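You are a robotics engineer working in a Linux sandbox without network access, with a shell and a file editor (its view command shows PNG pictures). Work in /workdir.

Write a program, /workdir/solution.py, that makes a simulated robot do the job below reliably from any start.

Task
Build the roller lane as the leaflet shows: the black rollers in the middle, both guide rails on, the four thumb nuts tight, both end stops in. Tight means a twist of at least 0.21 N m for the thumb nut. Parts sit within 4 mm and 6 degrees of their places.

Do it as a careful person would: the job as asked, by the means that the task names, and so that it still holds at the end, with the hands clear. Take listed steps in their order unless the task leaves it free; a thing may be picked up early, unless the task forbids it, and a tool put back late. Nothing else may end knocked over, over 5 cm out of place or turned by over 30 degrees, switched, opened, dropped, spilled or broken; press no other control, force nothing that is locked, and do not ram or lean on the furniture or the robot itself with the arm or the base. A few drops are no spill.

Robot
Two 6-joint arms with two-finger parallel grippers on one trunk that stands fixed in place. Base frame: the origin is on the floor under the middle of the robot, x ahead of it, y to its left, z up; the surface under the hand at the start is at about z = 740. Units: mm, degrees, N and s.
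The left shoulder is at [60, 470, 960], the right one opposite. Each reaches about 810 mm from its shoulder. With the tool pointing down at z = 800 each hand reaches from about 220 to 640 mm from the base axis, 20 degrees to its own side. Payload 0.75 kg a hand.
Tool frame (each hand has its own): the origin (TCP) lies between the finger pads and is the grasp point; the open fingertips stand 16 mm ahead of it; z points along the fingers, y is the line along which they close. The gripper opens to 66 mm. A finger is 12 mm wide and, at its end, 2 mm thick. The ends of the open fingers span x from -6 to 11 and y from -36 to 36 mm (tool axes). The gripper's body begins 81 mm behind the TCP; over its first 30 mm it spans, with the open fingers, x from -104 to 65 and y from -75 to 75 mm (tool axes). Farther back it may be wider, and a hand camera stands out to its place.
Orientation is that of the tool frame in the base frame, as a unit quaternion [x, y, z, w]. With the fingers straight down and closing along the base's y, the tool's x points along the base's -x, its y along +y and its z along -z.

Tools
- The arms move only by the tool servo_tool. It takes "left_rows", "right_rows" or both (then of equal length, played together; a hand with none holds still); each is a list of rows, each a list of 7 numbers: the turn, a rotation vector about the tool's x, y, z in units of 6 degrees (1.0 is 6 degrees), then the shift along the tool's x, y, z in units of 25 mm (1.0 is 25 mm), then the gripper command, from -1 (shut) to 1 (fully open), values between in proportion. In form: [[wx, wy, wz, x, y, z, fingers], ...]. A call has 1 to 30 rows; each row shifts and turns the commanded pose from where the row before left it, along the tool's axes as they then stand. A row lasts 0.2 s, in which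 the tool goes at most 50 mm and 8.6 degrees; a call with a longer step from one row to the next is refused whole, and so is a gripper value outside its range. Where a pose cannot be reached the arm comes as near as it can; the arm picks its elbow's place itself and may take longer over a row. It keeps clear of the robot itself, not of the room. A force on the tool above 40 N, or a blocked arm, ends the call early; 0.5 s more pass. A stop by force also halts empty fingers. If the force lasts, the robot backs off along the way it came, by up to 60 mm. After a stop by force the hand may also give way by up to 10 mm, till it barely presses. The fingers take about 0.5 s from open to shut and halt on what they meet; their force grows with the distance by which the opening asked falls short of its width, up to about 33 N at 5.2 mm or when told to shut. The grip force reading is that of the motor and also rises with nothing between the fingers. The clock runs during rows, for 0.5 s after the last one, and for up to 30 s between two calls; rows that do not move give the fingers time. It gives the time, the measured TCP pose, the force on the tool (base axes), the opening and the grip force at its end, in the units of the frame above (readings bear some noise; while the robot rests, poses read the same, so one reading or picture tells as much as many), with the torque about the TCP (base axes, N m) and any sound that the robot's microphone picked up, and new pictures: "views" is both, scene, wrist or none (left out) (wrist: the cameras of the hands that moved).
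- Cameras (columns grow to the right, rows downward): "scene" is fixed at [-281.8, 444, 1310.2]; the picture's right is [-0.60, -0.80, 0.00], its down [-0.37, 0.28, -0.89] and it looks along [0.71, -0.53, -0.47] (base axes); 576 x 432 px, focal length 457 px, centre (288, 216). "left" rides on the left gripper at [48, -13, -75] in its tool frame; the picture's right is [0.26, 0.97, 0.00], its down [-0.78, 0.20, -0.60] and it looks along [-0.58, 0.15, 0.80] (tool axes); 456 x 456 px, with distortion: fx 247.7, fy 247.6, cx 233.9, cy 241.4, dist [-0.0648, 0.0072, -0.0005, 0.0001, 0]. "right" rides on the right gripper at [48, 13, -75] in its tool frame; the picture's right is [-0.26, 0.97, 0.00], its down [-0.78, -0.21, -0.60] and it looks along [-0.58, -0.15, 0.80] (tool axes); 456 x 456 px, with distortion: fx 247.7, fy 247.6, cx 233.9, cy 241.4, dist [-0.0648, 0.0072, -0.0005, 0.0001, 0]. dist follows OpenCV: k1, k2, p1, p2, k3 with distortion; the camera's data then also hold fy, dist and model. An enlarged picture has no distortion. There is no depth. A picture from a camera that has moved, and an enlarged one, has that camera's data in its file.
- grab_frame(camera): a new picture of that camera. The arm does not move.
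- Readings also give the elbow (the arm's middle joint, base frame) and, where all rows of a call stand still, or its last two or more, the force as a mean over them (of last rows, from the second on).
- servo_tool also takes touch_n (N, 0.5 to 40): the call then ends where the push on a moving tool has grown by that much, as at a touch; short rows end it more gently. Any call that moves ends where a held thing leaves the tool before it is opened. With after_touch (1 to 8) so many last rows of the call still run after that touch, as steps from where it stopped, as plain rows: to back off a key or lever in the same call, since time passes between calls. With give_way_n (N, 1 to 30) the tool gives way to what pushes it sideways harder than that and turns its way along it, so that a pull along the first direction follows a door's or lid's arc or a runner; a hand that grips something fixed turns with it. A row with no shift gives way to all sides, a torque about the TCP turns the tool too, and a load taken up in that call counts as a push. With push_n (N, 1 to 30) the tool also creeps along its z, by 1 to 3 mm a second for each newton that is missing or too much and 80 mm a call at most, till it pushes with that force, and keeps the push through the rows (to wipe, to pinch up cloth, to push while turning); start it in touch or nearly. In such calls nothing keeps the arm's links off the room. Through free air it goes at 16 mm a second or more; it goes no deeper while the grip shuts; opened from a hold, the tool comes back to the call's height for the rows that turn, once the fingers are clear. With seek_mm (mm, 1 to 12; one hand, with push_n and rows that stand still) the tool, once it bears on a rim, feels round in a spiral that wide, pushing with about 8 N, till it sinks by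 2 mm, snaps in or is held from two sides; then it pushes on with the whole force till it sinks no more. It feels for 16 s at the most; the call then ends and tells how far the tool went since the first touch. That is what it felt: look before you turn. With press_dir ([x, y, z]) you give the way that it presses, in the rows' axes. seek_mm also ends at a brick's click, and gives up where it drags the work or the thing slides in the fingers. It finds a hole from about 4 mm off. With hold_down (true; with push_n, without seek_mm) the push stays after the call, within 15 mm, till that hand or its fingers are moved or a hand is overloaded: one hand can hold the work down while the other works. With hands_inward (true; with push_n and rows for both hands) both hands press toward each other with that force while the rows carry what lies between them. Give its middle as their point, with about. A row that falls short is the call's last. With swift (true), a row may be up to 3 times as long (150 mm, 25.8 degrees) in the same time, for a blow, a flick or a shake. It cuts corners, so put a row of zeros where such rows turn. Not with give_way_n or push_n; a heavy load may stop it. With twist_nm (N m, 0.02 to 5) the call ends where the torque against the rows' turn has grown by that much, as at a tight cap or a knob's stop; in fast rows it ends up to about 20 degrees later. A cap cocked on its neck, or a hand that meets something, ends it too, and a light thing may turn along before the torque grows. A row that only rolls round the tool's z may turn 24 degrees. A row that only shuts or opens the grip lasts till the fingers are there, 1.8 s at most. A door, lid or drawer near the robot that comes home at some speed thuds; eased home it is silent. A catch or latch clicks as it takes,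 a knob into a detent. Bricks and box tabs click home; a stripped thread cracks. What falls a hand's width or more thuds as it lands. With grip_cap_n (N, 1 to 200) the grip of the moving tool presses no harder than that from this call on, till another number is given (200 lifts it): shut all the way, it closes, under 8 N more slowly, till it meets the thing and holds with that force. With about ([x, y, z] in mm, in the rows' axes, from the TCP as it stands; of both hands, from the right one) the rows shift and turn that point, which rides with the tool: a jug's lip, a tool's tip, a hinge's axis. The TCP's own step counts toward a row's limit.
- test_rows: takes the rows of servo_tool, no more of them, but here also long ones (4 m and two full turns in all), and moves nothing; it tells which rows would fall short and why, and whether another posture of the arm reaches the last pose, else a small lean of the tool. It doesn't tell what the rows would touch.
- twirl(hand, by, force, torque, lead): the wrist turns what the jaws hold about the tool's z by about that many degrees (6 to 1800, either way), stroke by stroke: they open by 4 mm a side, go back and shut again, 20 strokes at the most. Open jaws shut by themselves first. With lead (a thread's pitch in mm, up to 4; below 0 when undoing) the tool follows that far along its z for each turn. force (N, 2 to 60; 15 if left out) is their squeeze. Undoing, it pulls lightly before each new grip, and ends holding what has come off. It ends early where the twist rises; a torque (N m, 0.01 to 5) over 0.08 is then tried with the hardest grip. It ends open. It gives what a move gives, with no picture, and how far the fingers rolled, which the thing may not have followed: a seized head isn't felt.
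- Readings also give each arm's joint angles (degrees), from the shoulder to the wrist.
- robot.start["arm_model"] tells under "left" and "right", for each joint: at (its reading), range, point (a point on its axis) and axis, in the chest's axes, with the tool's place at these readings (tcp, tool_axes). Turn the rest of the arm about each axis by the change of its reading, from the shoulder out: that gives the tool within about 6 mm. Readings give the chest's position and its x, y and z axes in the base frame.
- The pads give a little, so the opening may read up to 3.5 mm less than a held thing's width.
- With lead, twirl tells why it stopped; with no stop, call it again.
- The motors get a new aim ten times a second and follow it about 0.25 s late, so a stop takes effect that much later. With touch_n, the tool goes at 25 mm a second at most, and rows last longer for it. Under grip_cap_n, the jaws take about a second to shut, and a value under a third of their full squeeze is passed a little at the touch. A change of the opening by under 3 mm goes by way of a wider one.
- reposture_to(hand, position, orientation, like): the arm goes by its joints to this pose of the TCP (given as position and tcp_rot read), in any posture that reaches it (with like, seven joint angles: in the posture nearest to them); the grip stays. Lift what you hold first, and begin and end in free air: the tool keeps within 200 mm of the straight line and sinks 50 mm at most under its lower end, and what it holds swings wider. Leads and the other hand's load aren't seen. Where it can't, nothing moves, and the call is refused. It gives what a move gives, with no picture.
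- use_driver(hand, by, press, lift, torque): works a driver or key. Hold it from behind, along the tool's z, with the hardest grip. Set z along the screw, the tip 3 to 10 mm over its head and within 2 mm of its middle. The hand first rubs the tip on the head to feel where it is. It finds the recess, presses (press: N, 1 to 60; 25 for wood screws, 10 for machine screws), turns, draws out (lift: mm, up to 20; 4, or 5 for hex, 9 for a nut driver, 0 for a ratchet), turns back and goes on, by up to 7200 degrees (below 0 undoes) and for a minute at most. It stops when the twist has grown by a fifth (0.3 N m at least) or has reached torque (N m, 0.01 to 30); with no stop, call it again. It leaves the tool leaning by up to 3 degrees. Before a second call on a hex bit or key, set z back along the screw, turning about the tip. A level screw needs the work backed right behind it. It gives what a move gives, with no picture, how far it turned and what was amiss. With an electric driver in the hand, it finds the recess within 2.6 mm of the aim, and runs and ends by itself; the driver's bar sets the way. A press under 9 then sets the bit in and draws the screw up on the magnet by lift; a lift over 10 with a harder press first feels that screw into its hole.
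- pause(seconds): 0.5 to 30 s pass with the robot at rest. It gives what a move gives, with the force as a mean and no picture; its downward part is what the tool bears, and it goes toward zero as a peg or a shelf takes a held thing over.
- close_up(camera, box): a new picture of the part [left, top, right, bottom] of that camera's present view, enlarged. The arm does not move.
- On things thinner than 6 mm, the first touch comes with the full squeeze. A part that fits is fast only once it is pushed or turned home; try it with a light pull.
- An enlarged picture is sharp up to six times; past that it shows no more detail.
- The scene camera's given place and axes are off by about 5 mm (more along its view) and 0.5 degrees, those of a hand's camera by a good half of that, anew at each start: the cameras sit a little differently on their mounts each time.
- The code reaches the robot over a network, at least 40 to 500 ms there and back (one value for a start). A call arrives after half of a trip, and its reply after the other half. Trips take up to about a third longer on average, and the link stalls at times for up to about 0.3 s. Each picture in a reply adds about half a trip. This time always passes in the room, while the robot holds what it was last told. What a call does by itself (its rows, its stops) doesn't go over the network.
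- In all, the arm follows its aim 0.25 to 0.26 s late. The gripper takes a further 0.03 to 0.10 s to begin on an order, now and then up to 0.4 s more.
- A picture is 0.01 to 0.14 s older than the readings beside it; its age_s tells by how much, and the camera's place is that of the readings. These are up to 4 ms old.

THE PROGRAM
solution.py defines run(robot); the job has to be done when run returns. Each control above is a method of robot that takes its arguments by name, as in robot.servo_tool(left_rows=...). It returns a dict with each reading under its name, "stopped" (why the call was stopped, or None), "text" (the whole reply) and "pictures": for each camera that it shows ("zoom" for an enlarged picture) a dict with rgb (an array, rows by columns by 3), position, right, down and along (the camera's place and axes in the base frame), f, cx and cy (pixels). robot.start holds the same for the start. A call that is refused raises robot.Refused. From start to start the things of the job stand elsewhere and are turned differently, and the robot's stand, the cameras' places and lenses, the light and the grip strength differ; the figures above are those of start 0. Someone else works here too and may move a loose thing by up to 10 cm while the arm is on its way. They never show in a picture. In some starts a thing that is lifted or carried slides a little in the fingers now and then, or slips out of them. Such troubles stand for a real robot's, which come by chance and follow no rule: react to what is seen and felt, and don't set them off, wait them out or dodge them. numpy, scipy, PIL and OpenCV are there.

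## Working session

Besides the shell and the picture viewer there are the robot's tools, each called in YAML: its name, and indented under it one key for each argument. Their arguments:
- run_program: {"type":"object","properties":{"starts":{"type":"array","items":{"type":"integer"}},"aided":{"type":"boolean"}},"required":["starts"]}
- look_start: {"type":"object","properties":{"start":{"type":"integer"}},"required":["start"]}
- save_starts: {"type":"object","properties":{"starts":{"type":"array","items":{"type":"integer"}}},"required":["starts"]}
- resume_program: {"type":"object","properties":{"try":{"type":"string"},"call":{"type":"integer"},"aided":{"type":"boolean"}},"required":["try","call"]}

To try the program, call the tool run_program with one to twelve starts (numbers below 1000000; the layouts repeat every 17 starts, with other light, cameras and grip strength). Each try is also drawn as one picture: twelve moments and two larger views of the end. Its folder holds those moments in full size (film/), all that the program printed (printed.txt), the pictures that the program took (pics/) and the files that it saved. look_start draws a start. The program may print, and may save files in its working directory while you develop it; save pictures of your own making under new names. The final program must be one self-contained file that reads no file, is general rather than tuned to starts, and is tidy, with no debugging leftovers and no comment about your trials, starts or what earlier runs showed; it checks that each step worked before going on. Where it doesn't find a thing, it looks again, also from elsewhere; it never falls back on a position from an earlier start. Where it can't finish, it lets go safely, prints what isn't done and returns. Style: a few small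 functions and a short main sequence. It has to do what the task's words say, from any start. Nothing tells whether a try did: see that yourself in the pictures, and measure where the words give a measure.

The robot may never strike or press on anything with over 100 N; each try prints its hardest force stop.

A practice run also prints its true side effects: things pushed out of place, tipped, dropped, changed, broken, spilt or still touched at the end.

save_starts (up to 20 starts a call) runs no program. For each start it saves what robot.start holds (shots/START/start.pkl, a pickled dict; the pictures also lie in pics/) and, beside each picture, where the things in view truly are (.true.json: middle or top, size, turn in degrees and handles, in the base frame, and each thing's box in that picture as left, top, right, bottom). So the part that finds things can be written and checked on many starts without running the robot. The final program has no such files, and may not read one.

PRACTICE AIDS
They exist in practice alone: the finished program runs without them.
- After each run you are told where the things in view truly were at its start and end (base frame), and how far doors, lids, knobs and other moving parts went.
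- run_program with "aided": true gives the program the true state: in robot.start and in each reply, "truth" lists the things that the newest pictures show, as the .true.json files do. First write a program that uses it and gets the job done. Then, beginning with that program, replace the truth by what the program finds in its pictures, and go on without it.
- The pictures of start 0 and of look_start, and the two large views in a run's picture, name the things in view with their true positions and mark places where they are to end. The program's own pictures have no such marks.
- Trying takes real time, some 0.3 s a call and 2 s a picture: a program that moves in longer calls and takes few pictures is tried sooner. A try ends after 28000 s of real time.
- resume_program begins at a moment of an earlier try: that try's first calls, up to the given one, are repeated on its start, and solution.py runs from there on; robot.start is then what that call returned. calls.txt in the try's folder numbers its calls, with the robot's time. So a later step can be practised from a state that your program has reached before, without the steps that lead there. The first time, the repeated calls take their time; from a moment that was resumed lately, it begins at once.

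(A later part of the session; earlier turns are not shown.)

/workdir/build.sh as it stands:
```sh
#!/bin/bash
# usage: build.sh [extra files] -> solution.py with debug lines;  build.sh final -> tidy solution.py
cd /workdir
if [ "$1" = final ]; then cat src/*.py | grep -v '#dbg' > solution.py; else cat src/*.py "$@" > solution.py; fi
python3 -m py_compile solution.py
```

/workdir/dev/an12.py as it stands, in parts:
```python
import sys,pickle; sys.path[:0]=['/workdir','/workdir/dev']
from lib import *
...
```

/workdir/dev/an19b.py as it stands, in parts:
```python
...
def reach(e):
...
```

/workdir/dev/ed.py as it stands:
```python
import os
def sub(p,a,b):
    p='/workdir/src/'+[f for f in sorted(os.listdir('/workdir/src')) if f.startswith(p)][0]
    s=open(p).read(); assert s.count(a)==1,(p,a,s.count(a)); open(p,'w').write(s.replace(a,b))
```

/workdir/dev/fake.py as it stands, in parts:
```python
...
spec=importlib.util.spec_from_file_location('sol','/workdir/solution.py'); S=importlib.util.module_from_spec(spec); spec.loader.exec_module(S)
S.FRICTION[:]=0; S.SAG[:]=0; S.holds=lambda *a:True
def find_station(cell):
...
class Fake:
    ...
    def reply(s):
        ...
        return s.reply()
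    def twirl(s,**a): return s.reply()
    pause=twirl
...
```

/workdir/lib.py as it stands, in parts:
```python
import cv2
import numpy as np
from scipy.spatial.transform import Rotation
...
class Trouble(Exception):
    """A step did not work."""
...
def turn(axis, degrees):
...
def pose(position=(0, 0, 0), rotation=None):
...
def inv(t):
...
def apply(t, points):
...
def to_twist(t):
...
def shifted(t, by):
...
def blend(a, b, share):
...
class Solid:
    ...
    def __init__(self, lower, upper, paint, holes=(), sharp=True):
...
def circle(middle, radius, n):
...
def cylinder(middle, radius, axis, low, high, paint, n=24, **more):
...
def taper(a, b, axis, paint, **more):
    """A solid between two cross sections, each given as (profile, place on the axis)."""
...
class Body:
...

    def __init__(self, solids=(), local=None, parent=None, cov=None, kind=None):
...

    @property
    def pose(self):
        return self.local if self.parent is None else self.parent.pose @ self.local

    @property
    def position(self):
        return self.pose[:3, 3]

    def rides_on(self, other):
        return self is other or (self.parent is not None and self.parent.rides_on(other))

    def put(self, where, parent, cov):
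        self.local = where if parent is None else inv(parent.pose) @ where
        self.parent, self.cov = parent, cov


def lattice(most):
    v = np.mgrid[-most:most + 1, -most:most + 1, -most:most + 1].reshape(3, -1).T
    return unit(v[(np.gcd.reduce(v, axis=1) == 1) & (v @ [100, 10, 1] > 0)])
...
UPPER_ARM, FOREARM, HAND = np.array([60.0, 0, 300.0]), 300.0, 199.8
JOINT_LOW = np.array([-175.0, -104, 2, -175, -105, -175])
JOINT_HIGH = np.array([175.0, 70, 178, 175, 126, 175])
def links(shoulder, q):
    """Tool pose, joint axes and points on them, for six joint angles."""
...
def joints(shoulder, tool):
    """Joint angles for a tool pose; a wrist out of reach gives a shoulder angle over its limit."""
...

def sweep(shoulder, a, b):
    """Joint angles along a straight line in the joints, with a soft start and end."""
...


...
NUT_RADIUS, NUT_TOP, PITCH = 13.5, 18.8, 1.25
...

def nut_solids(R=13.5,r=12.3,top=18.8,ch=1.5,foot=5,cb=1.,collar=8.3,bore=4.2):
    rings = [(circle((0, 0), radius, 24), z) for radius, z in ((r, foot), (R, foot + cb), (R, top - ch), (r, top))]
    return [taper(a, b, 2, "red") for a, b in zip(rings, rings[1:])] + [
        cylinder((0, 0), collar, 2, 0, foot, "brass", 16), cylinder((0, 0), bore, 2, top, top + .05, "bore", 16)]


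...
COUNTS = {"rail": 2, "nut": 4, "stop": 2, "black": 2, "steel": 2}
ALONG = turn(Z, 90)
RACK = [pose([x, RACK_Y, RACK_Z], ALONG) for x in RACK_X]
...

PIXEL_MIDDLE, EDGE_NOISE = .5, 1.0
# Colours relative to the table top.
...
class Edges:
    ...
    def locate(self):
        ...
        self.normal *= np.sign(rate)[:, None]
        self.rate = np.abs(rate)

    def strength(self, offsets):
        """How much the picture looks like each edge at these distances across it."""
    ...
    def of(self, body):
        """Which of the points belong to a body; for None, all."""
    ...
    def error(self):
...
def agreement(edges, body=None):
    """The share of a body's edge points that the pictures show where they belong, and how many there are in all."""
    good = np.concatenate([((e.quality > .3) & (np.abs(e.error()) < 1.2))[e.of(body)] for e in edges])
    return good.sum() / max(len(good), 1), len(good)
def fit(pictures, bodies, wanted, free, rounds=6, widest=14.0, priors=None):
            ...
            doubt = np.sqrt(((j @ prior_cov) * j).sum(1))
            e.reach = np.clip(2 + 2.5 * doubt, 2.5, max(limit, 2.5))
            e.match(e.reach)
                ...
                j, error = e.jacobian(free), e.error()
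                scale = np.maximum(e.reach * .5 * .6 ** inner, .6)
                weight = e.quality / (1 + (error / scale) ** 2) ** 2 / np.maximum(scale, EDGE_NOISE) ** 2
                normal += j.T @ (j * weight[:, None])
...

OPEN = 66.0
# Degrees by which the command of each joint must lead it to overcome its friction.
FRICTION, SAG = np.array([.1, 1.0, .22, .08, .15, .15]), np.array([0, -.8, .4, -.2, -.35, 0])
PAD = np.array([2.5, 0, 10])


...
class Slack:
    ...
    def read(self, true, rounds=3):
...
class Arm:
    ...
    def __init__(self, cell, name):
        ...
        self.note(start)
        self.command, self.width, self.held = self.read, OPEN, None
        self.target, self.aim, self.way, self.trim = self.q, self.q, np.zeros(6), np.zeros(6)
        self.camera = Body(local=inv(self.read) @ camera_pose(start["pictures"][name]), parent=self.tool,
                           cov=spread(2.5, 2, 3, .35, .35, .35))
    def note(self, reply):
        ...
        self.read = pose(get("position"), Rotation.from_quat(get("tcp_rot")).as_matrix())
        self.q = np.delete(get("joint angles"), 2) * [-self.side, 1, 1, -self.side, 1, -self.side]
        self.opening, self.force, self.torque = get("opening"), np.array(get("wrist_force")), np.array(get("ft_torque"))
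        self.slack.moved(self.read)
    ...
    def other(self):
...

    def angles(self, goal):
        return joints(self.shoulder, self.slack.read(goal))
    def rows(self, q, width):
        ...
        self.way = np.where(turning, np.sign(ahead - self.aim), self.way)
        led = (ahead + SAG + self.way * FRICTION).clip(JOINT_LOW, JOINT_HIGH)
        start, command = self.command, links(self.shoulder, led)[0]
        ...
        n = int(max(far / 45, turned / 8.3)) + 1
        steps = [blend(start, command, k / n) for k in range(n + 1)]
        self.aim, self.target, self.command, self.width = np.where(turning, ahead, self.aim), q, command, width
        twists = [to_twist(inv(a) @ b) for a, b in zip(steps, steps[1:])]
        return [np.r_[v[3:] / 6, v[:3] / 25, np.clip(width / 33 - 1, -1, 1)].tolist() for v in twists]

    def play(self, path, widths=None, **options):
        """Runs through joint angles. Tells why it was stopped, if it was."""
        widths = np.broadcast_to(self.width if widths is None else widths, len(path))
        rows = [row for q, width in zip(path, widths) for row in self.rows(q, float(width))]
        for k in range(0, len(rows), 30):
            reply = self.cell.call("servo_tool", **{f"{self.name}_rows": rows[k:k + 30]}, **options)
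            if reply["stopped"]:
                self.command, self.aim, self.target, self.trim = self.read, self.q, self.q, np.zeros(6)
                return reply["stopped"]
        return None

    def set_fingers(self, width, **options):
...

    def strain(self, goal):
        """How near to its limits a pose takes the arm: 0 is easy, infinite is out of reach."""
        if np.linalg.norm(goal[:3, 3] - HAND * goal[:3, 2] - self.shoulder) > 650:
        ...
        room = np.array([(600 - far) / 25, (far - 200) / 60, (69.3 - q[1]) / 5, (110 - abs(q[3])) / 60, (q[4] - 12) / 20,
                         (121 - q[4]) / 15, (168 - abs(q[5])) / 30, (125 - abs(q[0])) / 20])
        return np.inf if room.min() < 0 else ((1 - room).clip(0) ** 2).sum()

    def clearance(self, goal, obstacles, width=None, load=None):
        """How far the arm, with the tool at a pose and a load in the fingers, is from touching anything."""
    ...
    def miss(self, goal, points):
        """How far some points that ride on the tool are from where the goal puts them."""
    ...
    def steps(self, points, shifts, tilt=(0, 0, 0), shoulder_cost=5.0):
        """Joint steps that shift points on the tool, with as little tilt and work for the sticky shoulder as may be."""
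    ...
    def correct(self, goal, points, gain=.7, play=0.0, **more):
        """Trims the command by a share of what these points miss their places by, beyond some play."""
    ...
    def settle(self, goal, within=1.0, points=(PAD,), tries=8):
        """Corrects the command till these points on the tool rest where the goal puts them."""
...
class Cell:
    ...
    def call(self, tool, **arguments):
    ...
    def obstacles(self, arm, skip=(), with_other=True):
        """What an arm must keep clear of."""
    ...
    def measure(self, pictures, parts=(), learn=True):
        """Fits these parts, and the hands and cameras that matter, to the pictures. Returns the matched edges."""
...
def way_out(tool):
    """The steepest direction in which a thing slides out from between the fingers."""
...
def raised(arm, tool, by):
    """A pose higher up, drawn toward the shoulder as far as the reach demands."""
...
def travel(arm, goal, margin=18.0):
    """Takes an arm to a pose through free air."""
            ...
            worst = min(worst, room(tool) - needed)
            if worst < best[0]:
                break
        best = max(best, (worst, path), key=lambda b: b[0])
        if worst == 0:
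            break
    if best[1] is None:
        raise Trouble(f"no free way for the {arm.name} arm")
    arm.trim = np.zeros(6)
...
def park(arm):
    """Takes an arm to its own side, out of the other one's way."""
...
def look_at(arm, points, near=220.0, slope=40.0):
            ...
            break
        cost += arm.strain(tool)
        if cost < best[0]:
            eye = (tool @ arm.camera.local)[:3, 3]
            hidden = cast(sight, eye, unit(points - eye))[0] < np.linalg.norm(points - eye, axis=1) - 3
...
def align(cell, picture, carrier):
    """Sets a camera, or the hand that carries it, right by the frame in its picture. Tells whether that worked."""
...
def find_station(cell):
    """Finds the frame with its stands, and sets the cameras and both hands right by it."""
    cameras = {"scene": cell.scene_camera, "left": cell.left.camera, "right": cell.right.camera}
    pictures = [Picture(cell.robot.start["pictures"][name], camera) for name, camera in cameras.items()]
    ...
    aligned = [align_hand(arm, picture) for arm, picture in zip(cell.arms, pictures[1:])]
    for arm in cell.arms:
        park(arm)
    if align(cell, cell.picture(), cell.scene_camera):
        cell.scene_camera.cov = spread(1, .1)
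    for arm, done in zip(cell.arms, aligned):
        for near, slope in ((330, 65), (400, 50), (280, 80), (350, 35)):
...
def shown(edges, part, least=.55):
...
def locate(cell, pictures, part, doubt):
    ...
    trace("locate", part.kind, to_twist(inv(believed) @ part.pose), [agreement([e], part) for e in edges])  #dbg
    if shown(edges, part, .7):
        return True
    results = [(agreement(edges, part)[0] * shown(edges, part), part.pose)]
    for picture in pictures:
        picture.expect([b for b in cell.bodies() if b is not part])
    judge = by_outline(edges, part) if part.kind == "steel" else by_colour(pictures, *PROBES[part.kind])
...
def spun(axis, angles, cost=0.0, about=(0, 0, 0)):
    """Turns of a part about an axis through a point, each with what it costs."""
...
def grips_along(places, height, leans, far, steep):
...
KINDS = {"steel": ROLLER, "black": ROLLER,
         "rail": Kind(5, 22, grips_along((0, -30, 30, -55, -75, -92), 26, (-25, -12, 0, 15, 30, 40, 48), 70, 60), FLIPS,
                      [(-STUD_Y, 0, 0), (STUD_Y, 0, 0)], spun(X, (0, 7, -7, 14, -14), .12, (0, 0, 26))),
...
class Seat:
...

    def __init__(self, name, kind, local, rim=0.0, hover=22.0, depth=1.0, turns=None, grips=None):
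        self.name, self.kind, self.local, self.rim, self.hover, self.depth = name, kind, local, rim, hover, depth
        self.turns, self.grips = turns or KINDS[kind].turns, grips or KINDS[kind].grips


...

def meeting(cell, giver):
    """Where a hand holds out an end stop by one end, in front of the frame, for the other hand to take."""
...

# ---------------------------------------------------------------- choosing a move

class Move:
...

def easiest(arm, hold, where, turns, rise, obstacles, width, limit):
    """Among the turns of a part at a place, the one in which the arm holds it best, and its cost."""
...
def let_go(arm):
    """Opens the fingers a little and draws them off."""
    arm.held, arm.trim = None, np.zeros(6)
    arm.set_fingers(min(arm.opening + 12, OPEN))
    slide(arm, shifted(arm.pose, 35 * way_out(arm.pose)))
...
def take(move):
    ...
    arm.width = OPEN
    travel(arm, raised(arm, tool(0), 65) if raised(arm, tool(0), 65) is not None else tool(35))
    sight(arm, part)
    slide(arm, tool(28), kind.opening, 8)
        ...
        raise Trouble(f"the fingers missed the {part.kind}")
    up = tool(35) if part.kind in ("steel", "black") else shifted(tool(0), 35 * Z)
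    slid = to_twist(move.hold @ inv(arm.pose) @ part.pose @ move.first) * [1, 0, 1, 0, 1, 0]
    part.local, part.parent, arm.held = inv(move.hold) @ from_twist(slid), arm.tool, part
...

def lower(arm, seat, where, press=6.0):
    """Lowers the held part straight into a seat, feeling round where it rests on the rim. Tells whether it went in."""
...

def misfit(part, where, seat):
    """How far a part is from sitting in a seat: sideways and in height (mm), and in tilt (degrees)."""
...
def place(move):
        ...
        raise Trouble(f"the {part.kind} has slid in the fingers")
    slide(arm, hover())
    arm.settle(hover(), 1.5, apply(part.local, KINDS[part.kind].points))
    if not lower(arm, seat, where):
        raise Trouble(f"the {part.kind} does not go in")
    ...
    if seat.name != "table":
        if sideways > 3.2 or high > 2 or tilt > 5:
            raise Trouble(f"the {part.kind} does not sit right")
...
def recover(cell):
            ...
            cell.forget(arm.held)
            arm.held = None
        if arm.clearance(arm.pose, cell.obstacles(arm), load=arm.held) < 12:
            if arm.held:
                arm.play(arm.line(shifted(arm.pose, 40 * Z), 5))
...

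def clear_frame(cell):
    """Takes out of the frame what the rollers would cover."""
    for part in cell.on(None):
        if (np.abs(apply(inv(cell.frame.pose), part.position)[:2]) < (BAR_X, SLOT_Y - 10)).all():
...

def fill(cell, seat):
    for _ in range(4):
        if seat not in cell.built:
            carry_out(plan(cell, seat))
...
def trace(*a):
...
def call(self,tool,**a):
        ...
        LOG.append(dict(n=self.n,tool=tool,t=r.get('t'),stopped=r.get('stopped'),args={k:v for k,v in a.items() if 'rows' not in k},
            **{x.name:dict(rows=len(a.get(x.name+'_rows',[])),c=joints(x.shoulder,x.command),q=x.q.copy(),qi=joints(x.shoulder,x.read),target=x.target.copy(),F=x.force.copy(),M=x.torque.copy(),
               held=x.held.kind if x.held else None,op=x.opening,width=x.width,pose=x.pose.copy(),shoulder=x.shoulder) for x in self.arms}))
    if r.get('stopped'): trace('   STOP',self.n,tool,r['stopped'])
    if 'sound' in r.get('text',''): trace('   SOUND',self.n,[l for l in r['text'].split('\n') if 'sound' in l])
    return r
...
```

View /tmp/m.png

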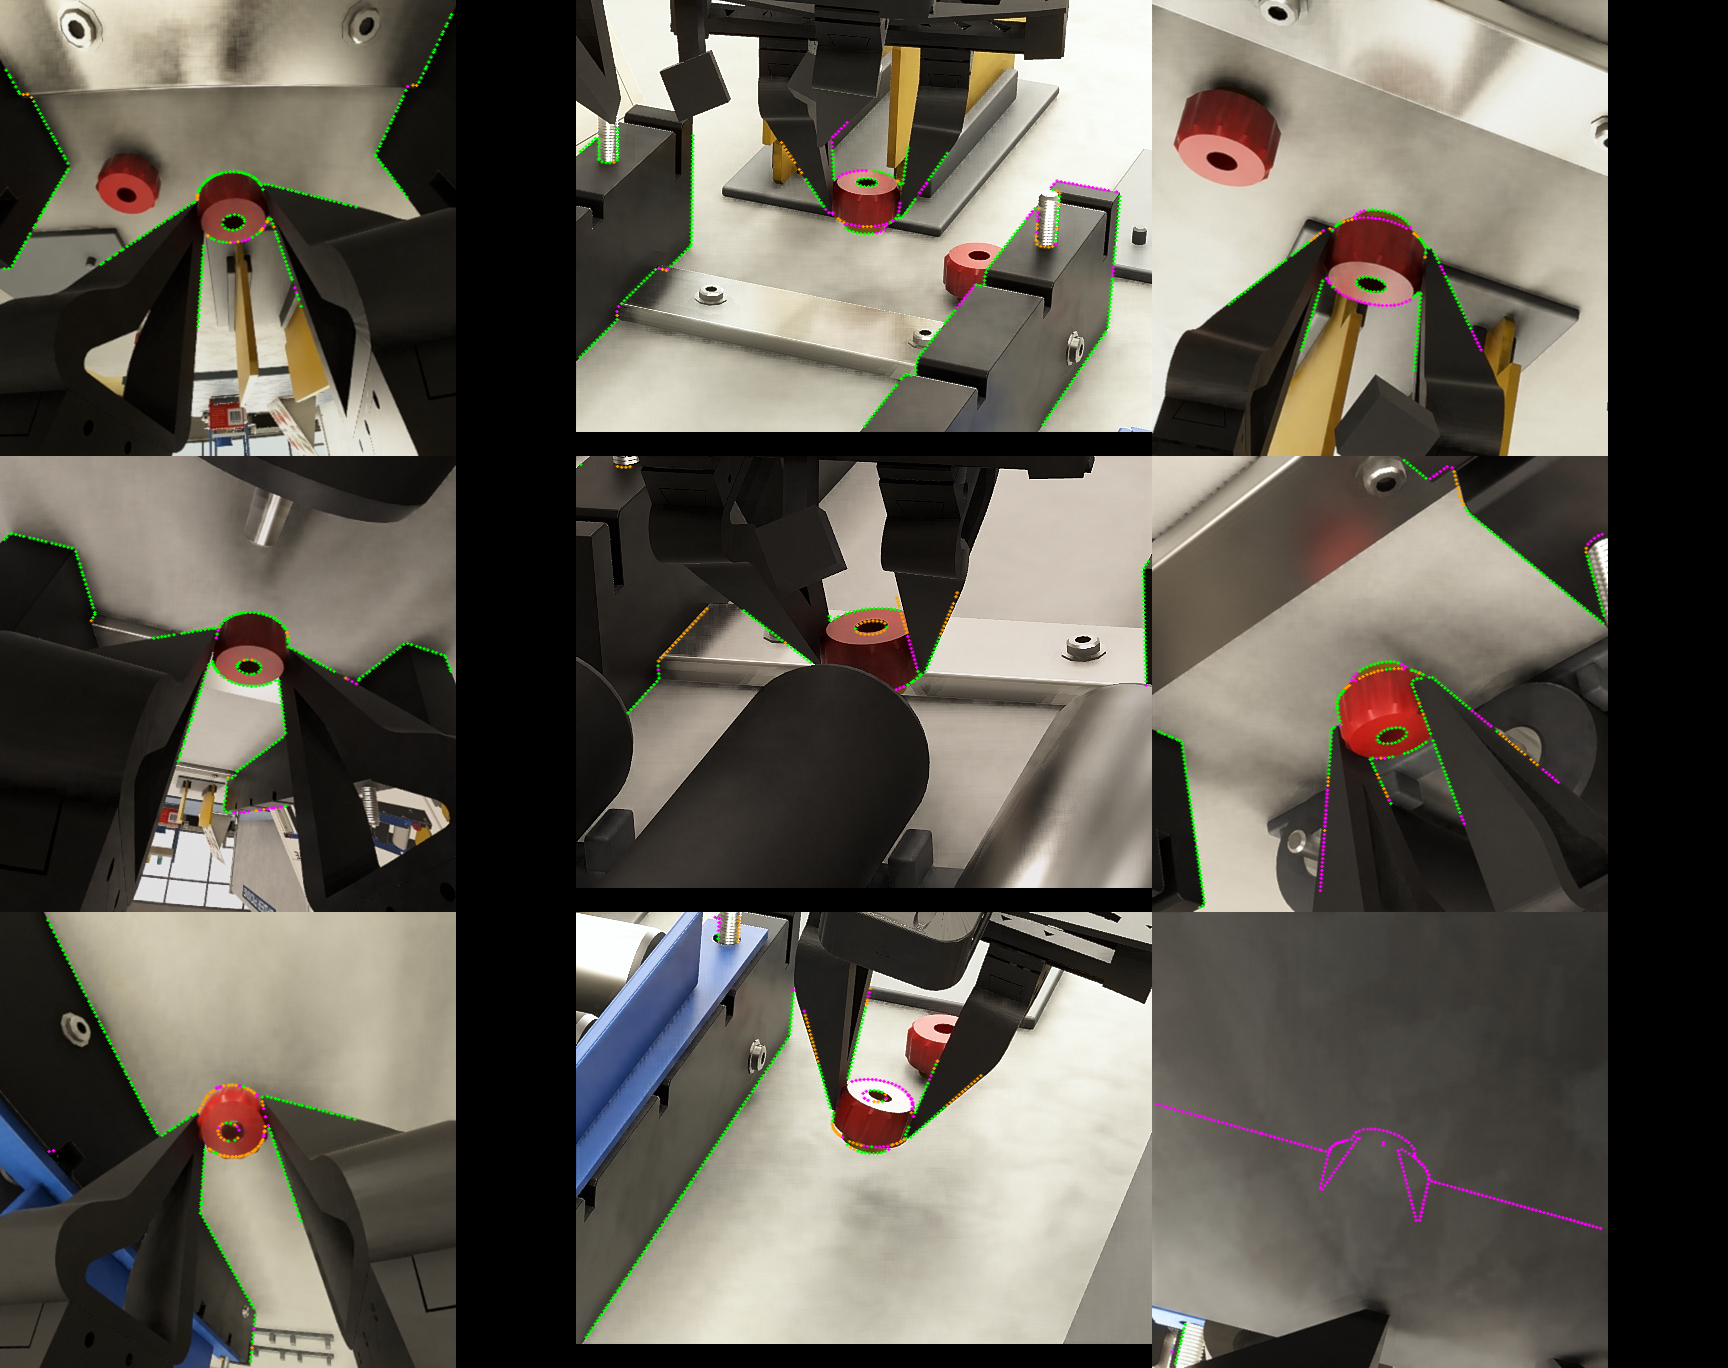

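```bash
cd /workdir/dev; cat > /tmp/e.py <<'E'
import sys; sys.path.insert(0,'/workdir/dev')
from ed import sub
sub('b_model','''def nut_solids(R=13.5,r=12.3,top=18.8,ch=1.5,foot=5,cb=1.,collar=8.3,bore=4.2):
    rings = [(circle((0, 0), radius, 24), z) for radius, z in ((r, foot), (R, foot + cb), (R, top - ch), (r, top))]
    return [taper(a, b, 2, "red") for a, b in zip(rings, rings[1:])] + [
        cylinder((0, 0), collar, 2, 0, foot, "brass", 16), cylinder((0, 0), bore, 2, top, top + .05, "bore", 16)]
''','''def nut_solids():
    sizes = (12.5, 4.7), (NUT_RADIUS, 6), (NUT_RADIUS, NUT_TOP - 1.8), (12.3, NUT_TOP)
    rings = [(circle((0, 0), radius, 24), z) for radius, z in sizes]
    return [taper(a, b, 2, "red") for a, b in zip(rings, rings[1:])] + [
        cylinder((0, 0), 8.2, 2, 0, 4.7, "brass", 16), cylinder((0, 0), 4.2, 2, NUT_TOP, NUT_TOP + .05, "bore", 16)]
''')
sub('b_model','''ALONG = turn(Z, 90)''','''MASSES = {"rail": .15, "nut": .02, "stop": .08, "black": .38, "steel": .38}
ALONG = turn(Z, 90)''')
sub('b_kin','''def sweep(shoulder, a, b):''','''def burden(shoulder, q, mass):
    """The torques (N m) that the arm's own weight and a load (kg) in the fingers put on the shoulder."""
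    tool, axes, points = links(shoulder, q)
    levers = (np.array([points[2], points[3], tool[:3, 3]]) - shoulder) @ [axes[1, 1], -axes[1, 0], 0]
    return 9.81e-3 * levers @ LIMB_MASSES, 9.81e-3 * levers[2] * mass


def lead(shoulder, q, way, mass):
    """Degrees by which the command of each joint must lead it, against its sag and its friction on the way it turns."""
    own, load = burden(shoulder, q, mass)
    sag = [0, .9 - .11 * own - .37 * load, .05 * own - .57, 0, .39 - .04 * own - .1 * load, 0]
    return sag + way * np.array([.14, .49 + .04 * own + .06 * load, .28, .14, .22, .14])


def sweep(shoulder, a, b):''')
sub('b_kin','''JOINT_LOW =''','''# Masses (kg) at the elbow, the wrist and the fingers, and the torques (N m) that the shoulder can lift and hold.
LIMB_MASSES, LIFTS, HOLDS = (1.55, 1.85, .4), 18.7, 20.8
JOINT_LOW =''')
sub('c_','''    good = np.concatenate([((e.quality > .3) & (np.abs(e.error()) < 1.2))[e.of(body)] for e in edges])''',
'''    good = np.concatenate([((e.quality > .3) & (np.abs(e.error()) < 1.2 * e.noise))[e.of(body)] for e in edges])''')
sub('c_','''        self.rate = np.abs(rate)
''','''        self.rate = np.abs(rate)
        self.noise = np.maximum(EDGE_NOISE, SHAPE_NOISE * self.rate)
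''')
sub('c_','''PIXEL_MIDDLE, EDGE_NOISE = .5, 1.0''','''PIXEL_MIDDLE, EDGE_NOISE, SHAPE_NOISE = .5, 1.0, .35''')
sub('c_','''np.clip(2 + 2.5 * doubt, 2.5, max(limit, 2.5))''','''np.maximum(np.minimum(2 + 2.5 * doubt, limit), 2.5 * e.noise)''')
sub('c_','''                scale = np.maximum(e.reach * .5 * .6 ** inner, .6)
                weight = e.quality / (1 + (error / scale) ** 2) ** 2 / np.maximum(scale, EDGE_NOISE) ** 2''',
'''                scale = np.maximum(e.reach * .5 * .6 ** inner, .6 * e.noise)
                weight = e.quality / (1 + (error / scale) ** 2) ** 2 / np.maximum(scale, e.noise) ** 2''')
sub('d_','''OPEN = 66.0
# Degrees by which the command of each joint must lead it to overcome its friction.
FRICTION, SAG = np.array([.1, 1.0, .22, .08, .15, .15]), np.array([0, -.8, .4, -.2, -.35, 0])
PAD = np.array([2.5, 0, 10])
''','''OPEN, PAD = 66.0, np.array([2.5, 0, 10])


def as_rows(poses, width):
    twists = [to_twist(inv(a) @ b) for a, b in zip(poses, poses[1:])]
    return [np.r_[v[3:] / 6, v[:3] / 25, np.clip(width / 33 - 1, -1, 1)].tolist() for v in twists]
''')
sub('d_','''        self.command, self.width, self.held = self.read, OPEN, None
        self.target, self.aim, self.way, self.trim = self.q, self.q, np.zeros(6), np.zeros(6)
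''','''        self.command, self.width, self.held = self.read, OPEN, None
        self.relax()
''')
sub('d_','''        self.q = np.delete(get("joint angles"), 2) * [-self.side, 1, 1, -self.side, 1, -self.side]
''','''        self.posture, self.q = list(get("joint angles")), joints(self.shoulder, self.read)
''')
sub('d_','''    def angles(self, goal):''','''    @property
    def mass(self):
        return MASSES[self.held.kind] if self.held else 0.0

    def relax(self):
        """Aims at where the arm is, so that it pushes on nothing."""
        self.target, self.aim, self.way, self.trim = self.q, self.q, np.zeros(6), np.zeros(6)

    def anchor(self):
        """Sets the robot's commanded pose anew, at where the arm is."""
        self.relax()
        self.command, command = self.read, links(self.shoulder, self.q + lead(self.shoulder, self.q, 0, self.mass))[0]
        with suppress(Trouble):
            self.cell.call("reposture_to", hand=self.name, position=command[:3, 3].tolist(), like=self.posture,
                           orientation=Rotation.from_matrix(command[:3, :3]).as_quat().tolist())
            self.command = command

    def angles(self, goal):''')
sub('d_','''        led = (ahead + SAG + self.way * FRICTION).clip(JOINT_LOW, JOINT_HIGH)''','''        led = (ahead + lead(self.shoulder, q, self.way, self.mass)).clip(JOINT_LOW, JOINT_HIGH)''')
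sub('d_','''        steps = [blend(start, command, k / n) for k in range(n + 1)]
        self.aim, self.target, self.command, self.width = np.where(turning, ahead, self.aim), q, command, width
        twists = [to_twist(inv(a) @ b) for a, b in zip(steps, steps[1:])]
        return [np.r_[v[3:] / 6, v[:3] / 25, np.clip(width / 33 - 1, -1, 1)].tolist() for v in twists]
''','''        self.aim, self.target, self.command, self.width = np.where(turning, ahead, self.aim), q, command, width
        return as_rows([blend(start, command, k / n) for k in range(n + 1)], width)

    def can_follow(self, path):
        """Whether the robot finds a path within its reach and clear of itself."""
        poses = [self.command] + [links(self.shoulder, q)[0] for q in path[::-(len(path) // 30 + 1)][::-1]]
        return "fall short" not in self.cell.call("test_rows", **{f"{self.name}_rows": as_rows(poses, self.width)})["text"]
''')
sub('d_','''        """Runs through joint angles. Tells why it was stopped, if it was."""''','''        """Runs through joint angles. Tells whether it was stopped."""''')
sub('d_','''            if reply["stopped"]:
                self.command, self.aim, self.target, self.trim = self.read, self.q, self.q, np.zeros(6)
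                return reply["stopped"]
        return None
''','''            if reply["stopped"] or "out of reach" in reply["text"]:
                self.anchor()
                return True
        return False
''')
sub('d_','''    def strain(self, goal):
        """How near to its limits a pose takes the arm: 0 is easy, infinite is out of reach."""''','''    def strain(self, goal, mass=0.0, bearable=HOLDS):
        """How near to its limits a pose and a load take the arm: 0 is easy, infinite is out of reach."""''')
sub('d_','''(125 - abs(q[0])) / 20])
''','''(125 - abs(q[0])) / 20,
                         (bearable - sum(burden(self.shoulder, q, mass))) / 2.2])
''')
sub('a_','''import cv2
''','''from contextlib import suppress

import cv2
''')
sub('f_','''            if worst < best[0]:
                break
        best = max(best, (worst, path), key=lambda b: b[0])
        if worst == 0:
            break
''','''            if worst < best[0]:
                break
        if worst > best[0] and arm.can_follow(path):
            best = (worst, path)
        if best[0] == 0:
            break
''')
sub('f_','''        cost += arm.strain(tool)
        if cost < best[0]:
''','''        q = joints(arm.shoulder, tool)
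        cost += arm.strain(tool) + (np.maximum([abs(q[0]) - 60, q[2] - 125, abs(q[5]) - 110], 0) / [20, 20, 80]) @ [1, 1, 1]
        if cost < best[0]:
''')
sub('g_','''    cameras = {"scene": cell.scene_camera,''','''    cameras = {"scene": cell.scene_camera,''')
sub('g_','''    for arm in cell.arms:
        park(arm)
    if align(''','''    for arm in cell.arms:
        arm.anchor()
        park(arm)
    if align(''')
sub('g_','''    if shown(edges, part, .7):
        return True
''','''    if shown(edges, part, .7):
        return True
    pictures = [e.picture for e in edges if e is edges[0] or agreement([e])[0] > .25]
    edges = cell.measure(pictures, [part], learn=False)
''')
# planner
sub('h_','''    def __init__(self, name, kind, local, rim=0.0, hover=22.0, depth=1.0, turns=None, grips=None):
        self.name, self.kind, self.local, self.rim, self.hover, self.depth = name, kind, local, rim, hover, depth
        self.turns, self.grips = turns or KINDS[kind].turns, grips or KINDS[kind].grips
''','''    def __init__(self, name, kind, local, rim=0.0, hover=22.0, depth=1.0, turns=None, grips=None, giver=None):
        self.name, self.kind, self.local, self.rim, self.hover, self.depth = name, kind, local, rim, hover, depth
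        self.turns, self.grips, self.giver = turns or KINDS[kind].turns, grips or KINDS[kind].grips, giver
''')
s=open('/workdir/src/h_hand.py').read()
a=s.index('def meeting('); b=s.index('# ---------------------------------------------------------------- choosing')
s=s[:a]+'''def meetings(cell, part):
    """Where a hand can hold out a roller or an end stop by one end, for the other hand to take."""
    if part.kind in ("nut", "rail"):
        return []
    height, grips = (66, (-30, -60)) if part.kind == "stop" else (0, (-15, -30))
    middle = apply(inv(cell.frame.pose), cell.left.shoulder / 2 + cell.right.shoulder / 2)
    local = [middle[0] + 265, middle[1], 165 - height]
    seats = [Seat("hand", part.kind, pose(local, turn(Z, -90 * arm.side)), hover=0, turns=spun(X, (0, 15, -15), .02, height * Z),
                  grips=grips_along(grips, height, (36, 45), 50, 100), giver=arm) for arm in cell.arms if not arm.other.held]
    return [s for s in seats if np.linalg.norm(apply(cell.frame.pose, local) - part.position) > 30]


'''+s[b:]
a=s.index('def easiest(')
s=s[:a]+'''def easiest(arm, hold, where, turns, rise, obstacles, width, limit, *load):
    """Among the turns of a part at a place, the one in which the arm holds it best, and its cost."""
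    options = []
    for cost, t in turns:
        tool = where @ t @ hold
        if cost < limit:
            cost += arm.strain(tool, *load)
        if cost < limit:
            options.append((cost + arm.strain(shifted(tool, rise * Z), *load) / 2, len(options), t, tool))
    for cost, _, t, tool in sorted(o for o in options if o[0] < limit):
        room = min(arm.clearance(shifted(tool, up * way_out(tool)), obstacles, width) for up in (0, 15))
        if room > 1.5:
            return cost + max(5 - room, 0) / 4, t
    return np.inf, None


def choose(arm, part, seat, source=None, limit=np.inf):
    """The cheapest way for an arm to bring a part, from where it is or from a source, into a seat."""
    cell, kind, mass, best = arm.cell, KINDS[part.kind], MASSES[part.kind], Move(limit)
    held = arm.held is part and source is None
    at_seat = cell.obstacles(arm, [part], with_other=False)
    at_source = cell.obstacles(arm, [part], with_other=arm.other.held is part and source is None)
    for cost, hold in [(0.0, inv(part.local))] if held else seat.grips:
        more, last = easiest(arm, hold, cell.frame.pose @ seat.local, seat.turns, seat.hover, at_seat,
                             kind.thickness + 10, best.cost - cost, mass)
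        cost, first = cost + more, None
        if not held and cost < best.cost:
            more, first = easiest(arm, hold, part.pose if source is None else source, kind.picks, 35, at_source,
                                  kind.opening, best.cost - cost, mass, LIFTS)
            cost += more
        best = min(best, Move(cost, arm, part, seat, hold, first, last))
    return best if best.arm else Move()


def cheapest(cell, parts, seat, limit=np.inf):
    best = Move(limit)
    for part in parts:
        for arm in cell.arms:
            if arm.held in (None, part) and seat.giver in (None, arm):
                best = min(best, choose(arm, part, seat, limit=best.cost))
    return best if best.arm else Move()


def plan(cell, seat):
    """The next move toward filling a seat: into it, or to a place where the part can be taken anew."""
    parts = [p for p in cell.parts if p.kind == seat.kind and p not in cell.built.values()]
    parts = [p for p in parts if p in (cell.left.held, cell.right.held)] or parts
    if not parts:
        raise Trouble(f"no part is known for the {seat.name}")
    best = cheapest(cell, parts, seat)
    for detour, stages in ((1.5, meetings), (2.5, spare_seats)):
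        onward = [(choose(arm, parts[0], seat, cell.frame.pose @ stage.local, best.cost - detour), stage)
                  for stage in stages(cell, parts[0]) for arm in cell.arms if arm is not stage.giver and best.cost > detour]
        for later, stage in sorted((o for o in onward if o[0].arm), key=lambda o: o[0].cost):
            move = cheapest(cell, parts, stage, best.cost - detour - later.cost)
            move.cost += detour + later.cost
            best = min(best, move)
    if best.arm is None:
        raise Trouble(f"no hand can bring a part to the place of the {seat.name}")
    return best
'''
open('/workdir/src/h_hand.py','w').write(s)
sub('i_','''    arm.held, arm.trim = None, np.zeros(6)
''','''    arm.held = None
    arm.relax()
''')
sub('i_','''    travel(arm, raised(arm, tool(0), 65) if raised(arm, tool(0), 65) is not None else tool(35))
''','''    travel(arm, next((tool(up) for up in (65, 50) if arm.strain(tool(up)) < np.inf), tool(35)))
''')
sub('i_','''    up = tool(35) if part.kind in ("steel", "black") else shifted(tool(0), 35 * Z)
''','''    up = shifted(tool(0), 35 * Z)
''')
s=open('/workdir/src/i_carry.py').read()
a=s.index('def lower('); b=s.index('def misfit(')
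s=s[:a]+'''def lower(arm, seat, where, press=8.0):
    """Lowers the held part straight into a seat, feeling round where it rests on the rim. Tells whether it went in."""
    part = arm.held
    goal, points = where @ inv(part.local), apply(part.local, KINDS[part.kind].points)
    height = lambda: -arm.miss(goal, points)[:, 2].mean()
    level = (apply(arm.goal, points) - apply(goal, points))[:, 2].mean()
    lag, waits, stalls = 0.0, 0, 0
    while height() > seat.depth + 2.5 * (stalls > 0):
        before, off = height(), np.linalg.norm(arm.miss(goal, points)[:, :2], axis=1).max()
        free = before > seat.rim - 2.5
        arm.correct(shifted(goal, before * Z), points, .6 if free else .45, 0 if free else .8, shoulder_cost=15)
        if before > seat.rim + 2:
            lag = min(before - level, 20)
        if seat.rim + 1 < before < seat.rim + 6 and off > (.8 if seat.kind in ("nut", "rail") else 1.4) and waits < 5:
            waits += 1
        else:
            level = max(level - np.clip((before - seat.rim - 4) / 2, 2.5, 6), before - lag - press)
        q = arm.angles(shifted(goal, level * Z))
        path = [q + step for step in wiggle(arm, points, .7 + .3 * stalls)] if stalls else []
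        if stalls > 7 or arm.play(path + [q]) or not holds(arm, part) or off > 12:
            return False
        pressing = before - lag - level > press - .5
        stalls = stalls + 1 if pressing and before - height() < .7 else 0
        trace("   down %.1f h %.1f lag %.1f stalls %d" % (level, height(), lag, stalls), arm.miss(goal, points)[:, :2].ravel())  #dbg
    return True


'''+s[b:]
open('/workdir/src/i_carry.py','w').write(s)
sub('i_','''    slide(arm, hover())
    arm.settle(hover(), 1.5, apply(part.local, KINDS[part.kind].points))
''','''    slide(arm, hover())
''')
sub('i_','''if sideways > 3.2 or''','''if sideways > 4.5 or''')
sub('k_','''def clear_frame(cell):
    """Takes out of the frame what the rollers would cover."""
''','''def empty_hands(cell, but=None):
    """Puts down what the hands hold, but for one kind of part."""
    for arm in cell.arms:
        if arm.held and arm.held.kind != but:
            put_aside(cell, arm.held)


def clear_frame(cell):
    """Takes out of the frame what the rollers would cover."""
    empty_hands(cell)
''')
sub('k_','''def fill(cell, seat):
''','''def fill(cell, seat):
    empty_hands(cell, but=seat.kind)
''')
sub('k_','''    for arm in cell.arms:
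        if arm.held:
            put_aside(cell, arm.held)
    for arm in cell.arms:
        park(arm)''','''    empty_hands(cell)
    for arm in cell.arms:
        park(arm)''')
s=open('/workdir/dev/fake.py').read()
s=s.replace("S.FRICTION[:]=0; S.SAG[:]=0;","S.lead=lambda *a:np.zeros(6);").replace("    def twirl(s,**a): return s.reply()","    def test_rows(s,**a): return {'stopped':None,'text':'every row is in reach'}\n    def twirl(s,**a): return s.reply()\n    reposture_to=twirl")
open('/workdir/dev/fake.py','w').write(s)
s=open('/workdir/dev/tools.py').read()
s=s.replace("    if 'sound' in r.get","    if 'out of reach' in r.get('text','') or 'fall short' in r.get('text',''): trace('   REACH',self.n,tool,[l[:300] for l in r['text'].split('\\n') if 'out of reach' in l or 'fall short' in l])\n    if 'sound' in r.get")
s=s.replace("q=x.q.copy(),qi=","way=x.way.copy(),q=x.q.copy(),qi=")
open('/workdir/dev/tools.py','w').write(s)
E
python3 /tmp/e.py; cd ..; ./build.sh dev/tools.py; cp solution.py lib.py; (time python3 dev/fake.py 0 1 2 3 4 5 6 7 8) > /tmp/f1.txt 2>&1 & cd /workdir; (time python3 dev/fake.py 9 10 11 12 13 14 15 16) > /tmp/f2.txt 2>&1; wait; cat /tmp/f1.txt /tmp/f2.txt
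```

```text
Still running in the background as job /tmp/bash_jobs.1000/354af82b82dc (pid 4662).
```

```bash
cat /tmp/f1.txt /tmp/f2.txt; for n in 0 1; do grep -E "MOVE|TROUBLE|WRENCH|END|CRASH" /tmp/fake/$n/trace.txt | cut -c1-170; done
```

```text
0 The roller lane is built.
1 The roller lane is built.
2 The roller lane is built.
9 The roller lane is built.
10 The roller lane is built.
11 The roller lane is built.
MOVE left steel [406. 285. 771.] -> hand [-170.1   49.9  165. ] cost 1.83 grip -18.86 36.00 tilt 0.00 call 18
MOVE right steel [324.9  -0.1 905. ] -> steel roller 1 [   0.  -112.5   54.5] cost 1.39 grip -3.86 36.00 tilt 0.00 call 30
MOVE left black [484. 285. 771.] -> black roller 2 [  0.  -37.5  54.5] cost 1.49 grip 0.37 12.00 tilt 48.00 call 68
MOVE left black [562. 285. 771.] -> black roller 3 [ 0.  37.5 54.5] cost 0.74 grip 5.00 -15.00 tilt 24.00 call 108
MOVE left steel [328. 285. 771.] -> steel roller 4 [  0.  112.5  54.5] cost 0.15 grip 5.00 -15.00 tilt 0.00 call 144
MOVE right rail [347. -10. 740.] -> far guide rail [90.  0. 60.] cost 1.42 grip -34.51 40.00 tilt 0.00 call 179
MOVE right rail [ 264. -154.  740.] -> near guide rail [-90.   0.  60.] cost 0.00 grip 2.50 0.00 tilt 0.00 call 218
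MOVE right nut [ 347. -362.  746.] -> far right thumb nut [  90. -150.   64.] cost 0.06 grip -0.17 15.00 tilt 0.00 call 256
WRENCH right 180 130 0.00 call 288
MOVE right nut [ 289. -458.  740.] -> near right thumb nut [ -90. -150.   64.] cost 0.11 grip -0.17 15.00 tilt 0.00 call 346
WRENCH right 30 130 0.00 call 376
MOVE right nut [ 345. -313.  746.] -> table [-165.    0.    0.] cost 2.82 grip -0.17 15.00 tilt 0.00 call 433
MOVE left nut [330. -50. 740.] -> far left thumb nut [ 90. 150.  64.] cost 0.17 grip -1.96 25.00 tilt 0.00 call 461
WRENCH left 20 120 42.00 call 494
MOVE right nut [ 350. -248.  740.] -> near left thumb nut [-90. 150.  64.] cost 0.37 grip -1.96 25.00 tilt 0.00 call 553
WRENCH left 0 130 0.00 call 584
MOVE right stop [ 502. -390.  745.] -> hand [-170.1   49.9   99. ] cost 1.99 grip -33.86 36.00 tilt 0.00 call 642
MOVE left stop [324.9  -0.1 839. ] -> left end stop [  0.  190.   12.5] cost 0.27 grip 35.00 -15.00 tilt 0.00 call 653
MOVE right stop [ 558. -390.  745.] -> right end stop [   0.  -190.    12.5] cost 0.00 grip 2.50 0.00 tilt 0.00 call 704
END calls 757 cpu 306.54
MOVE left steel [506. 285. 771.] -> hand [-269.8   50.1  165. ] cost 2.06 grip -18.86 36.00 tilt 0.00 call 18
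MOVE right steel [325.2   0.1 905. ] -> steel roller 1 [   0.  -112.5   54.5] cost 1.38 grip -3.86 36.00 tilt 0.00 call 29
MOVE left black [584. 285. 771.] -> hand [-269.8   50.1  165. ] cost 3.02 grip -18.86 36.00 tilt 0.00 call 66
MOVE right black [325.2   0.1 905. ] -> black roller 2 [  0.  -37.5  54.5] cost 1.61 grip -3.86 36.00 tilt 0.00 call 80
MOVE left black [662. 285. 771.] -> black roller 3 [ 0.  37.5 54.5] cost 3.41 grip -1.78 24.00 tilt 40.00 call 117
MOVE left steel [428. 285. 771.] -> steel roller 4 [  0.  112.5  54.5] cost 1.00 grip -1.78 24.00 tilt 24.00 call 153
MOVE right rail [383. -40. 740.] -> far guide rail [90.  0. 60.] cost 8.54 grip -96.51 40.00 tilt 21.00 call 188
MOVE right rail [453. -74. 740.] -> near guide rail [-90.   0.  60.] cost 0.26 grip -0.17 15.00 tilt 0.00 call 225
MOVE right nut [ 454. -281.  740.] -> far right thumb nut [  90. -150.   64.] cost 0.54 grip -4.83 42.00 tilt 0.00 call 265
WRENCH right 70 90 42.00 call 299
MOVE right nut [ 401. -523.  740.] -> near right thumb nut [ -90. -150.   64.] cost 0.00 grip 2.50 0.00 tilt 0.00 call 363
WRENCH right 25 130 0.00 call 394
MOVE right nut [ 373. -269.  740.] -> table [-210.   50.    0.] cost 3.21 grip 2.50 0.00 tilt 0.00 call 451
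MOVE left nut [385.   0. 740.] -> far left thumb nut [ 90. 150.  64.] cost 0.71 grip -5.76 48.00 tilt 0.00 call 477
WRENCH left 355 50 48.00 call 509
MOVE right nut [ 384. -428.  740.] -> table [-210.   50.    0.] cost 2.62 grip -0.17 15.00 tilt 0.00 call 596
MOVE left nut [385.   0. 740.] -> near left thumb nut [-90. 150.  64.] cost 0.06 grip -0.17 15.00 tilt 0.00 call 626
WRENCH left 305 130 0.00 call 657
MOVE right stop [ 602. -390.  745.] -> hand [-269.8   50.1   99. ] cost 2.24 grip -33.86 36.00 tilt 0.00 call 714
MOVE left stop [325.2   0.1 839. ] -> left end stop [  0.  190.   12.5] cost 0.28 grip 35.00 -15.00 tilt 0.00 call 728
MOVE right stop [ 658. -390.  745.] -> right end stop [   0.  -190.    12.5] cost 2.25 grip -0.17 15.00 tilt 0.00 call 777
END calls 829 cpu 305.24
```

run_program:
  starts: [0,1,12,13]
  aided: true

```text
start 0: the program ran to its end; ended at 274 s after 109 calls; force stops 0; side effects: none; picture: runs/021_start0/film.png
truly, at the start (base frame, mm): short steel roller middle [328.0, 285.0, 771.0], turned -180.0 degrees; short rubber roller middle [484.0, 285.0, 771.0], turned -180.0 degrees; short rubber roller middle [562.0, 285.0, 771.0], turned -180.0 degrees; short steel roller middle [406.0, 285.0, 771.0], turned -180.0 degrees; guide rail middle [264.0, -154.0, 758.0], turned -90.0 degrees; guide rail middle [347.0, -10.0, 758.0], turned -93.0 degrees; end stop middle [502.0, -390.0, 786.0], turned 0.0 degrees; end stop middle [558.0, -390.0, 786.0], turned 0.0 degrees; thumb nut middle [350.0, -248.0, 749.0], turned 61.0 degrees; thumb nut middle [345.0, -313.0, 755.0], turned -93.0 degrees; thumb nut middle [347.0, -362.0, 755.0], turned -176.0 degrees; thumb nut middle [289.0, -458.0, 749.0], turned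 -155.0 degrees
truly, at the end (base frame, mm): short steel roller middle [328.0, 285.0, 771.0], turned -180.0 degrees; short rubber roller middle [484.0, 285.0, 771.0], turned -180.0 degrees; short rubber roller middle [562.0, 285.0, 771.0], turned -180.0 degrees; short steel roller middle [406.0, 285.0, 771.0], turned -180.0 degrees; guide rail middle [264.0, -154.0, 758.0], turned -90.0 degrees; guide rail middle [347.0, -10.0, 758.0], turned -93.0 degrees; end stop middle [502.0, -390.0, 786.0], turned 0.0 degrees; end stop middle [558.0, -390.0, 786.0], turned 0.0 degrees; thumb nut middle [350.0, -248.0, 749.0], turned 61.0 degrees; thumb nut middle [345.0, -313.0, 755.0], turned -93.0 degrees; thumb nut middle [347.0, -362.0, 755.0], turned -176.0 degrees; thumb nut middle [289.0, -458.0, 749.0], turned -155.0 degrees
Stopped: things are not where they were
Not done: steel roller 1, black roller 2, black roller 3, steel roller 4, far guide rail, near guide rail, far right thumb nut, near right thumb nut, far left thumb nut, near left thumb nut, left end stop, right end stop

start 1: the program ran to its end; ended at 442 s after 250 calls; force stops 0; side effects: none; picture: runs/021_start1/film.png
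truly, at the start (base frame, mm): short steel roller middle [428.0, 285.0, 771.0], turned -180.0 degrees; short rubber roller middle [584.0, 285.0, 771.0], turned -180.0 degrees; short rubber roller middle [662.0, 285.0, 771.0], turned -180.0 degrees; short steel roller middle [506.0, 285.0, 771.0], turned -180.0 degrees; guide rail middle [383.0, -40.0, 758.0], turned -93.0 degrees; guide rail middle [453.0, -74.0, 758.0], turned -87.0 degrees; end stop middle [602.0, -390.0, 786.0], turned 0.0 degrees; end stop middle [658.0, -390.0, 786.0], turned 0.0 degrees; thumb nut middle [384.0, -428.0, 749.0], turned 161.0 degrees; thumb nut middle [401.0, -523.0, 749.0], turned -93.0 degrees; thumb nut middle [373.0, -269.0, 749.0], turned -75.0 degrees; thumb nut middle [454.0, -281.0, 749.0], turned -3.0 degrees
truly, at the end (base frame, mm): short steel roller middle [594.0, 62.0, 794.0], turned -90.0 degrees; short rubber roller middle [595.0, -88.0, 794.0], turned -90.0 degrees; short rubber roller middle [594.0, -13.0, 794.0], turned -90.0 degrees; short steel roller middle [593.0, -162.0, 794.0], turned -90.0 degrees; guide rail middle [383.0, -40.0, 758.0], turned -93.0 degrees; guide rail middle [453.0, -74.0, 758.0], turned -87.0 degrees; end stop middle [602.0, -390.0, 786.0], turned 0.0 degrees; end stop middle [658.0, -390.0, 786.0], turned 0.0 degrees; thumb nut middle [384.0, -428.0, 749.0], turned 161.0 degrees; thumb nut middle [401.0, -523.0, 749.0], turned -93.0 degrees; thumb nut middle [373.0, -269.0, 749.0], turned -75.0 degrees; thumb nut middle [454.0, -281.0, 749.0], turned -3.0 degrees
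Stopped: no hand can bring a part to the place of the far guide rail
Not done: far guide rail, near guide rail, far right thumb nut, near right thumb nut, far left thumb nut, near left thumb nut, left end stop, right end stop

start 12: the program ran to its end; ended at 1409 s after 662 calls; force stops 0; side effects: none; picture: runs/021_start12/film.png
truly, at the start (base frame, mm): short steel roller middle [278.0, 335.0, 771.0], turned -180.0 degrees; short rubber roller middle [434.0, 335.0, 771.0], turned -180.0 degrees; short rubber roller middle [512.0, 335.0, 771.0], turned -180.0 degrees; short steel roller middle [356.0, 335.0, 771.0], turned -180.0 degrees; guide rail middle [236.0, 5.0, 758.0], turned -86.0 degrees; guide rail middle [298.0, 39.0, 758.0], turned -90.0 degrees; end stop middle [452.0, -340.0, 786.0], turned 0.0 degrees; end stop middle [508.0, -340.0, 786.0], turned 0.0 degrees; thumb nut middle [281.0, -201.0, 749.0], turned 89.0 degrees; thumb nut middle [461.0, -27.0, 749.0], turned -153.0 degrees; thumb nut middle [346.0, -435.0, 749.0], turned -132.0 degrees; thumb nut middle [398.0, -210.0, 749.0], turned 89.0 degrees; leaflet middle [716.0, -118.0, 873.0], turned -99.0 degrees
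truly, at the end (base frame, mm): short steel roller middle [443.0, -112.0, 794.0], turned -90.0 degrees; short rubber roller middle [445.0, -37.0, 794.0], turned -90.0 degrees; short rubber roller middle [444.0, 37.0, 794.0], turned 90.0 degrees; short steel roller middle [445.0, 113.0, 794.0], turned -90.0 degrees; guide rail middle [356.0, -1.0, 818.0], turned -90.0 degrees; guide rail middle [535.0, 1.0, 818.0], turned -90.0 degrees; end stop middle [452.0, -340.0, 786.0], turned 0.0 degrees; end stop middle [508.0, -340.0, 786.0], turned 0.0 degrees; thumb nut middle [535.0, -150.0, 814.0], turned -4.0 degrees; thumb nut middle [355.0, -150.0, 813.0], turned 136.0 degrees; thumb nut middle [234.0, -49.0, 749.0], turned -43.0 degrees; thumb nut middle [398.0, -210.0, 749.0], turned 89.0 degrees
Stopped: the left hand was stopped
Not done: far left thumb nut, near left thumb nut, left end stop, right end stop

start 13: the program ran to its end; ended at 457 s after 269 calls; force stops 0; side effects: none; picture: runs/021_start13/film.png
truly, at the start (base frame, mm): short steel roller middle [428.0, 385.0, 771.0], turned 180.0 degrees; short rubber roller middle [584.0, 385.0, 771.0], turned 180.0 degrees; short rubber roller middle [662.0, 385.0, 771.0], turned 180.0 degrees; short steel roller middle [506.0, 385.0, 771.0], turned 180.0 degrees; guide rail middle [380.0, 90.0, 758.0], turned -80.0 degrees; guide rail middle [463.0, 103.0, 758.0], turned 89.0 degrees; end stop middle [602.0, -290.0, 786.0], turned 0.0 degrees; end stop middle [658.0, -290.0, 786.0], turned 0.0 degrees; thumb nut middle [412.0, -405.0, 749.0], turned -35.0 degrees; thumb nut middle [448.0, -164.0, 749.0], turned -17.0 degrees; thumb nut middle [386.0, -159.0, 749.0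], turned 87.0 degrees; thumb nut middle [594.0, 69.0, 749.0], turned 63.0 degrees
truly, at the end (base frame, mm): short steel roller middle [594.0, -63.0, 794.0], turned 90.0 degrees; short rubber roller middle [593.0, 13.0, 794.0], turned -90.0 degrees; short rubber roller middle [597.0, 88.0, 794.0], turned -90.0 degrees; short steel roller middle [594.0, 163.0, 794.0], turned -90.0 degrees; guide rail middle [380.0, 90.0, 758.0], turned -80.0 degrees; guide rail middle [463.0, 103.0, 758.0], turned 89.0 degrees; end stop middle [602.0, -290.0, 786.0], turned 0.0 degrees; end stop middle [658.0, -290.0, 786.0], turned 0.0 degrees; thumb nut middle [412.0, -405.0, 749.0], turned -35.0 degrees; thumb nut middle [448.0, -164.0, 749.0], turned -17.0 degrees; thumb nut middle [386.0, -159.0, 749.0], turned 87.0 degrees; thumb nut middle [597.0, 254.0, 749.0], turned 34.0 degrees
Stopped: no hand can bring a part to the place of the far guide rail
Not done: far guide rail, near guide rail, far right thumb nut, near right thumb nut, far left thumb nut, near left thumb nut, left end stop, right end stop
```

```bash
cat /tmp/f1.txt /tmp/f2.txt
```

```text
0 The roller lane is built.
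1 The roller lane is built.
2 The roller lane is built.
3 The roller lane is built.
4 The roller lane is built.
5 The roller lane is built.
6 The roller lane is built.
7 The roller lane is built.
8 The roller lane is built.

real	44m51.945s
user	38m36.271s
sys	0m32.670s
9 The roller lane is built.
10 The roller lane is built.
11 The roller lane is built.
12 The roller lane is built.
13 The roller lane is built.
14 The roller lane is built.
15 The roller lane is built.
16 The roller lane is built.

real	41m23.990s
user	32m55.251s
sys	0m33.185s
```

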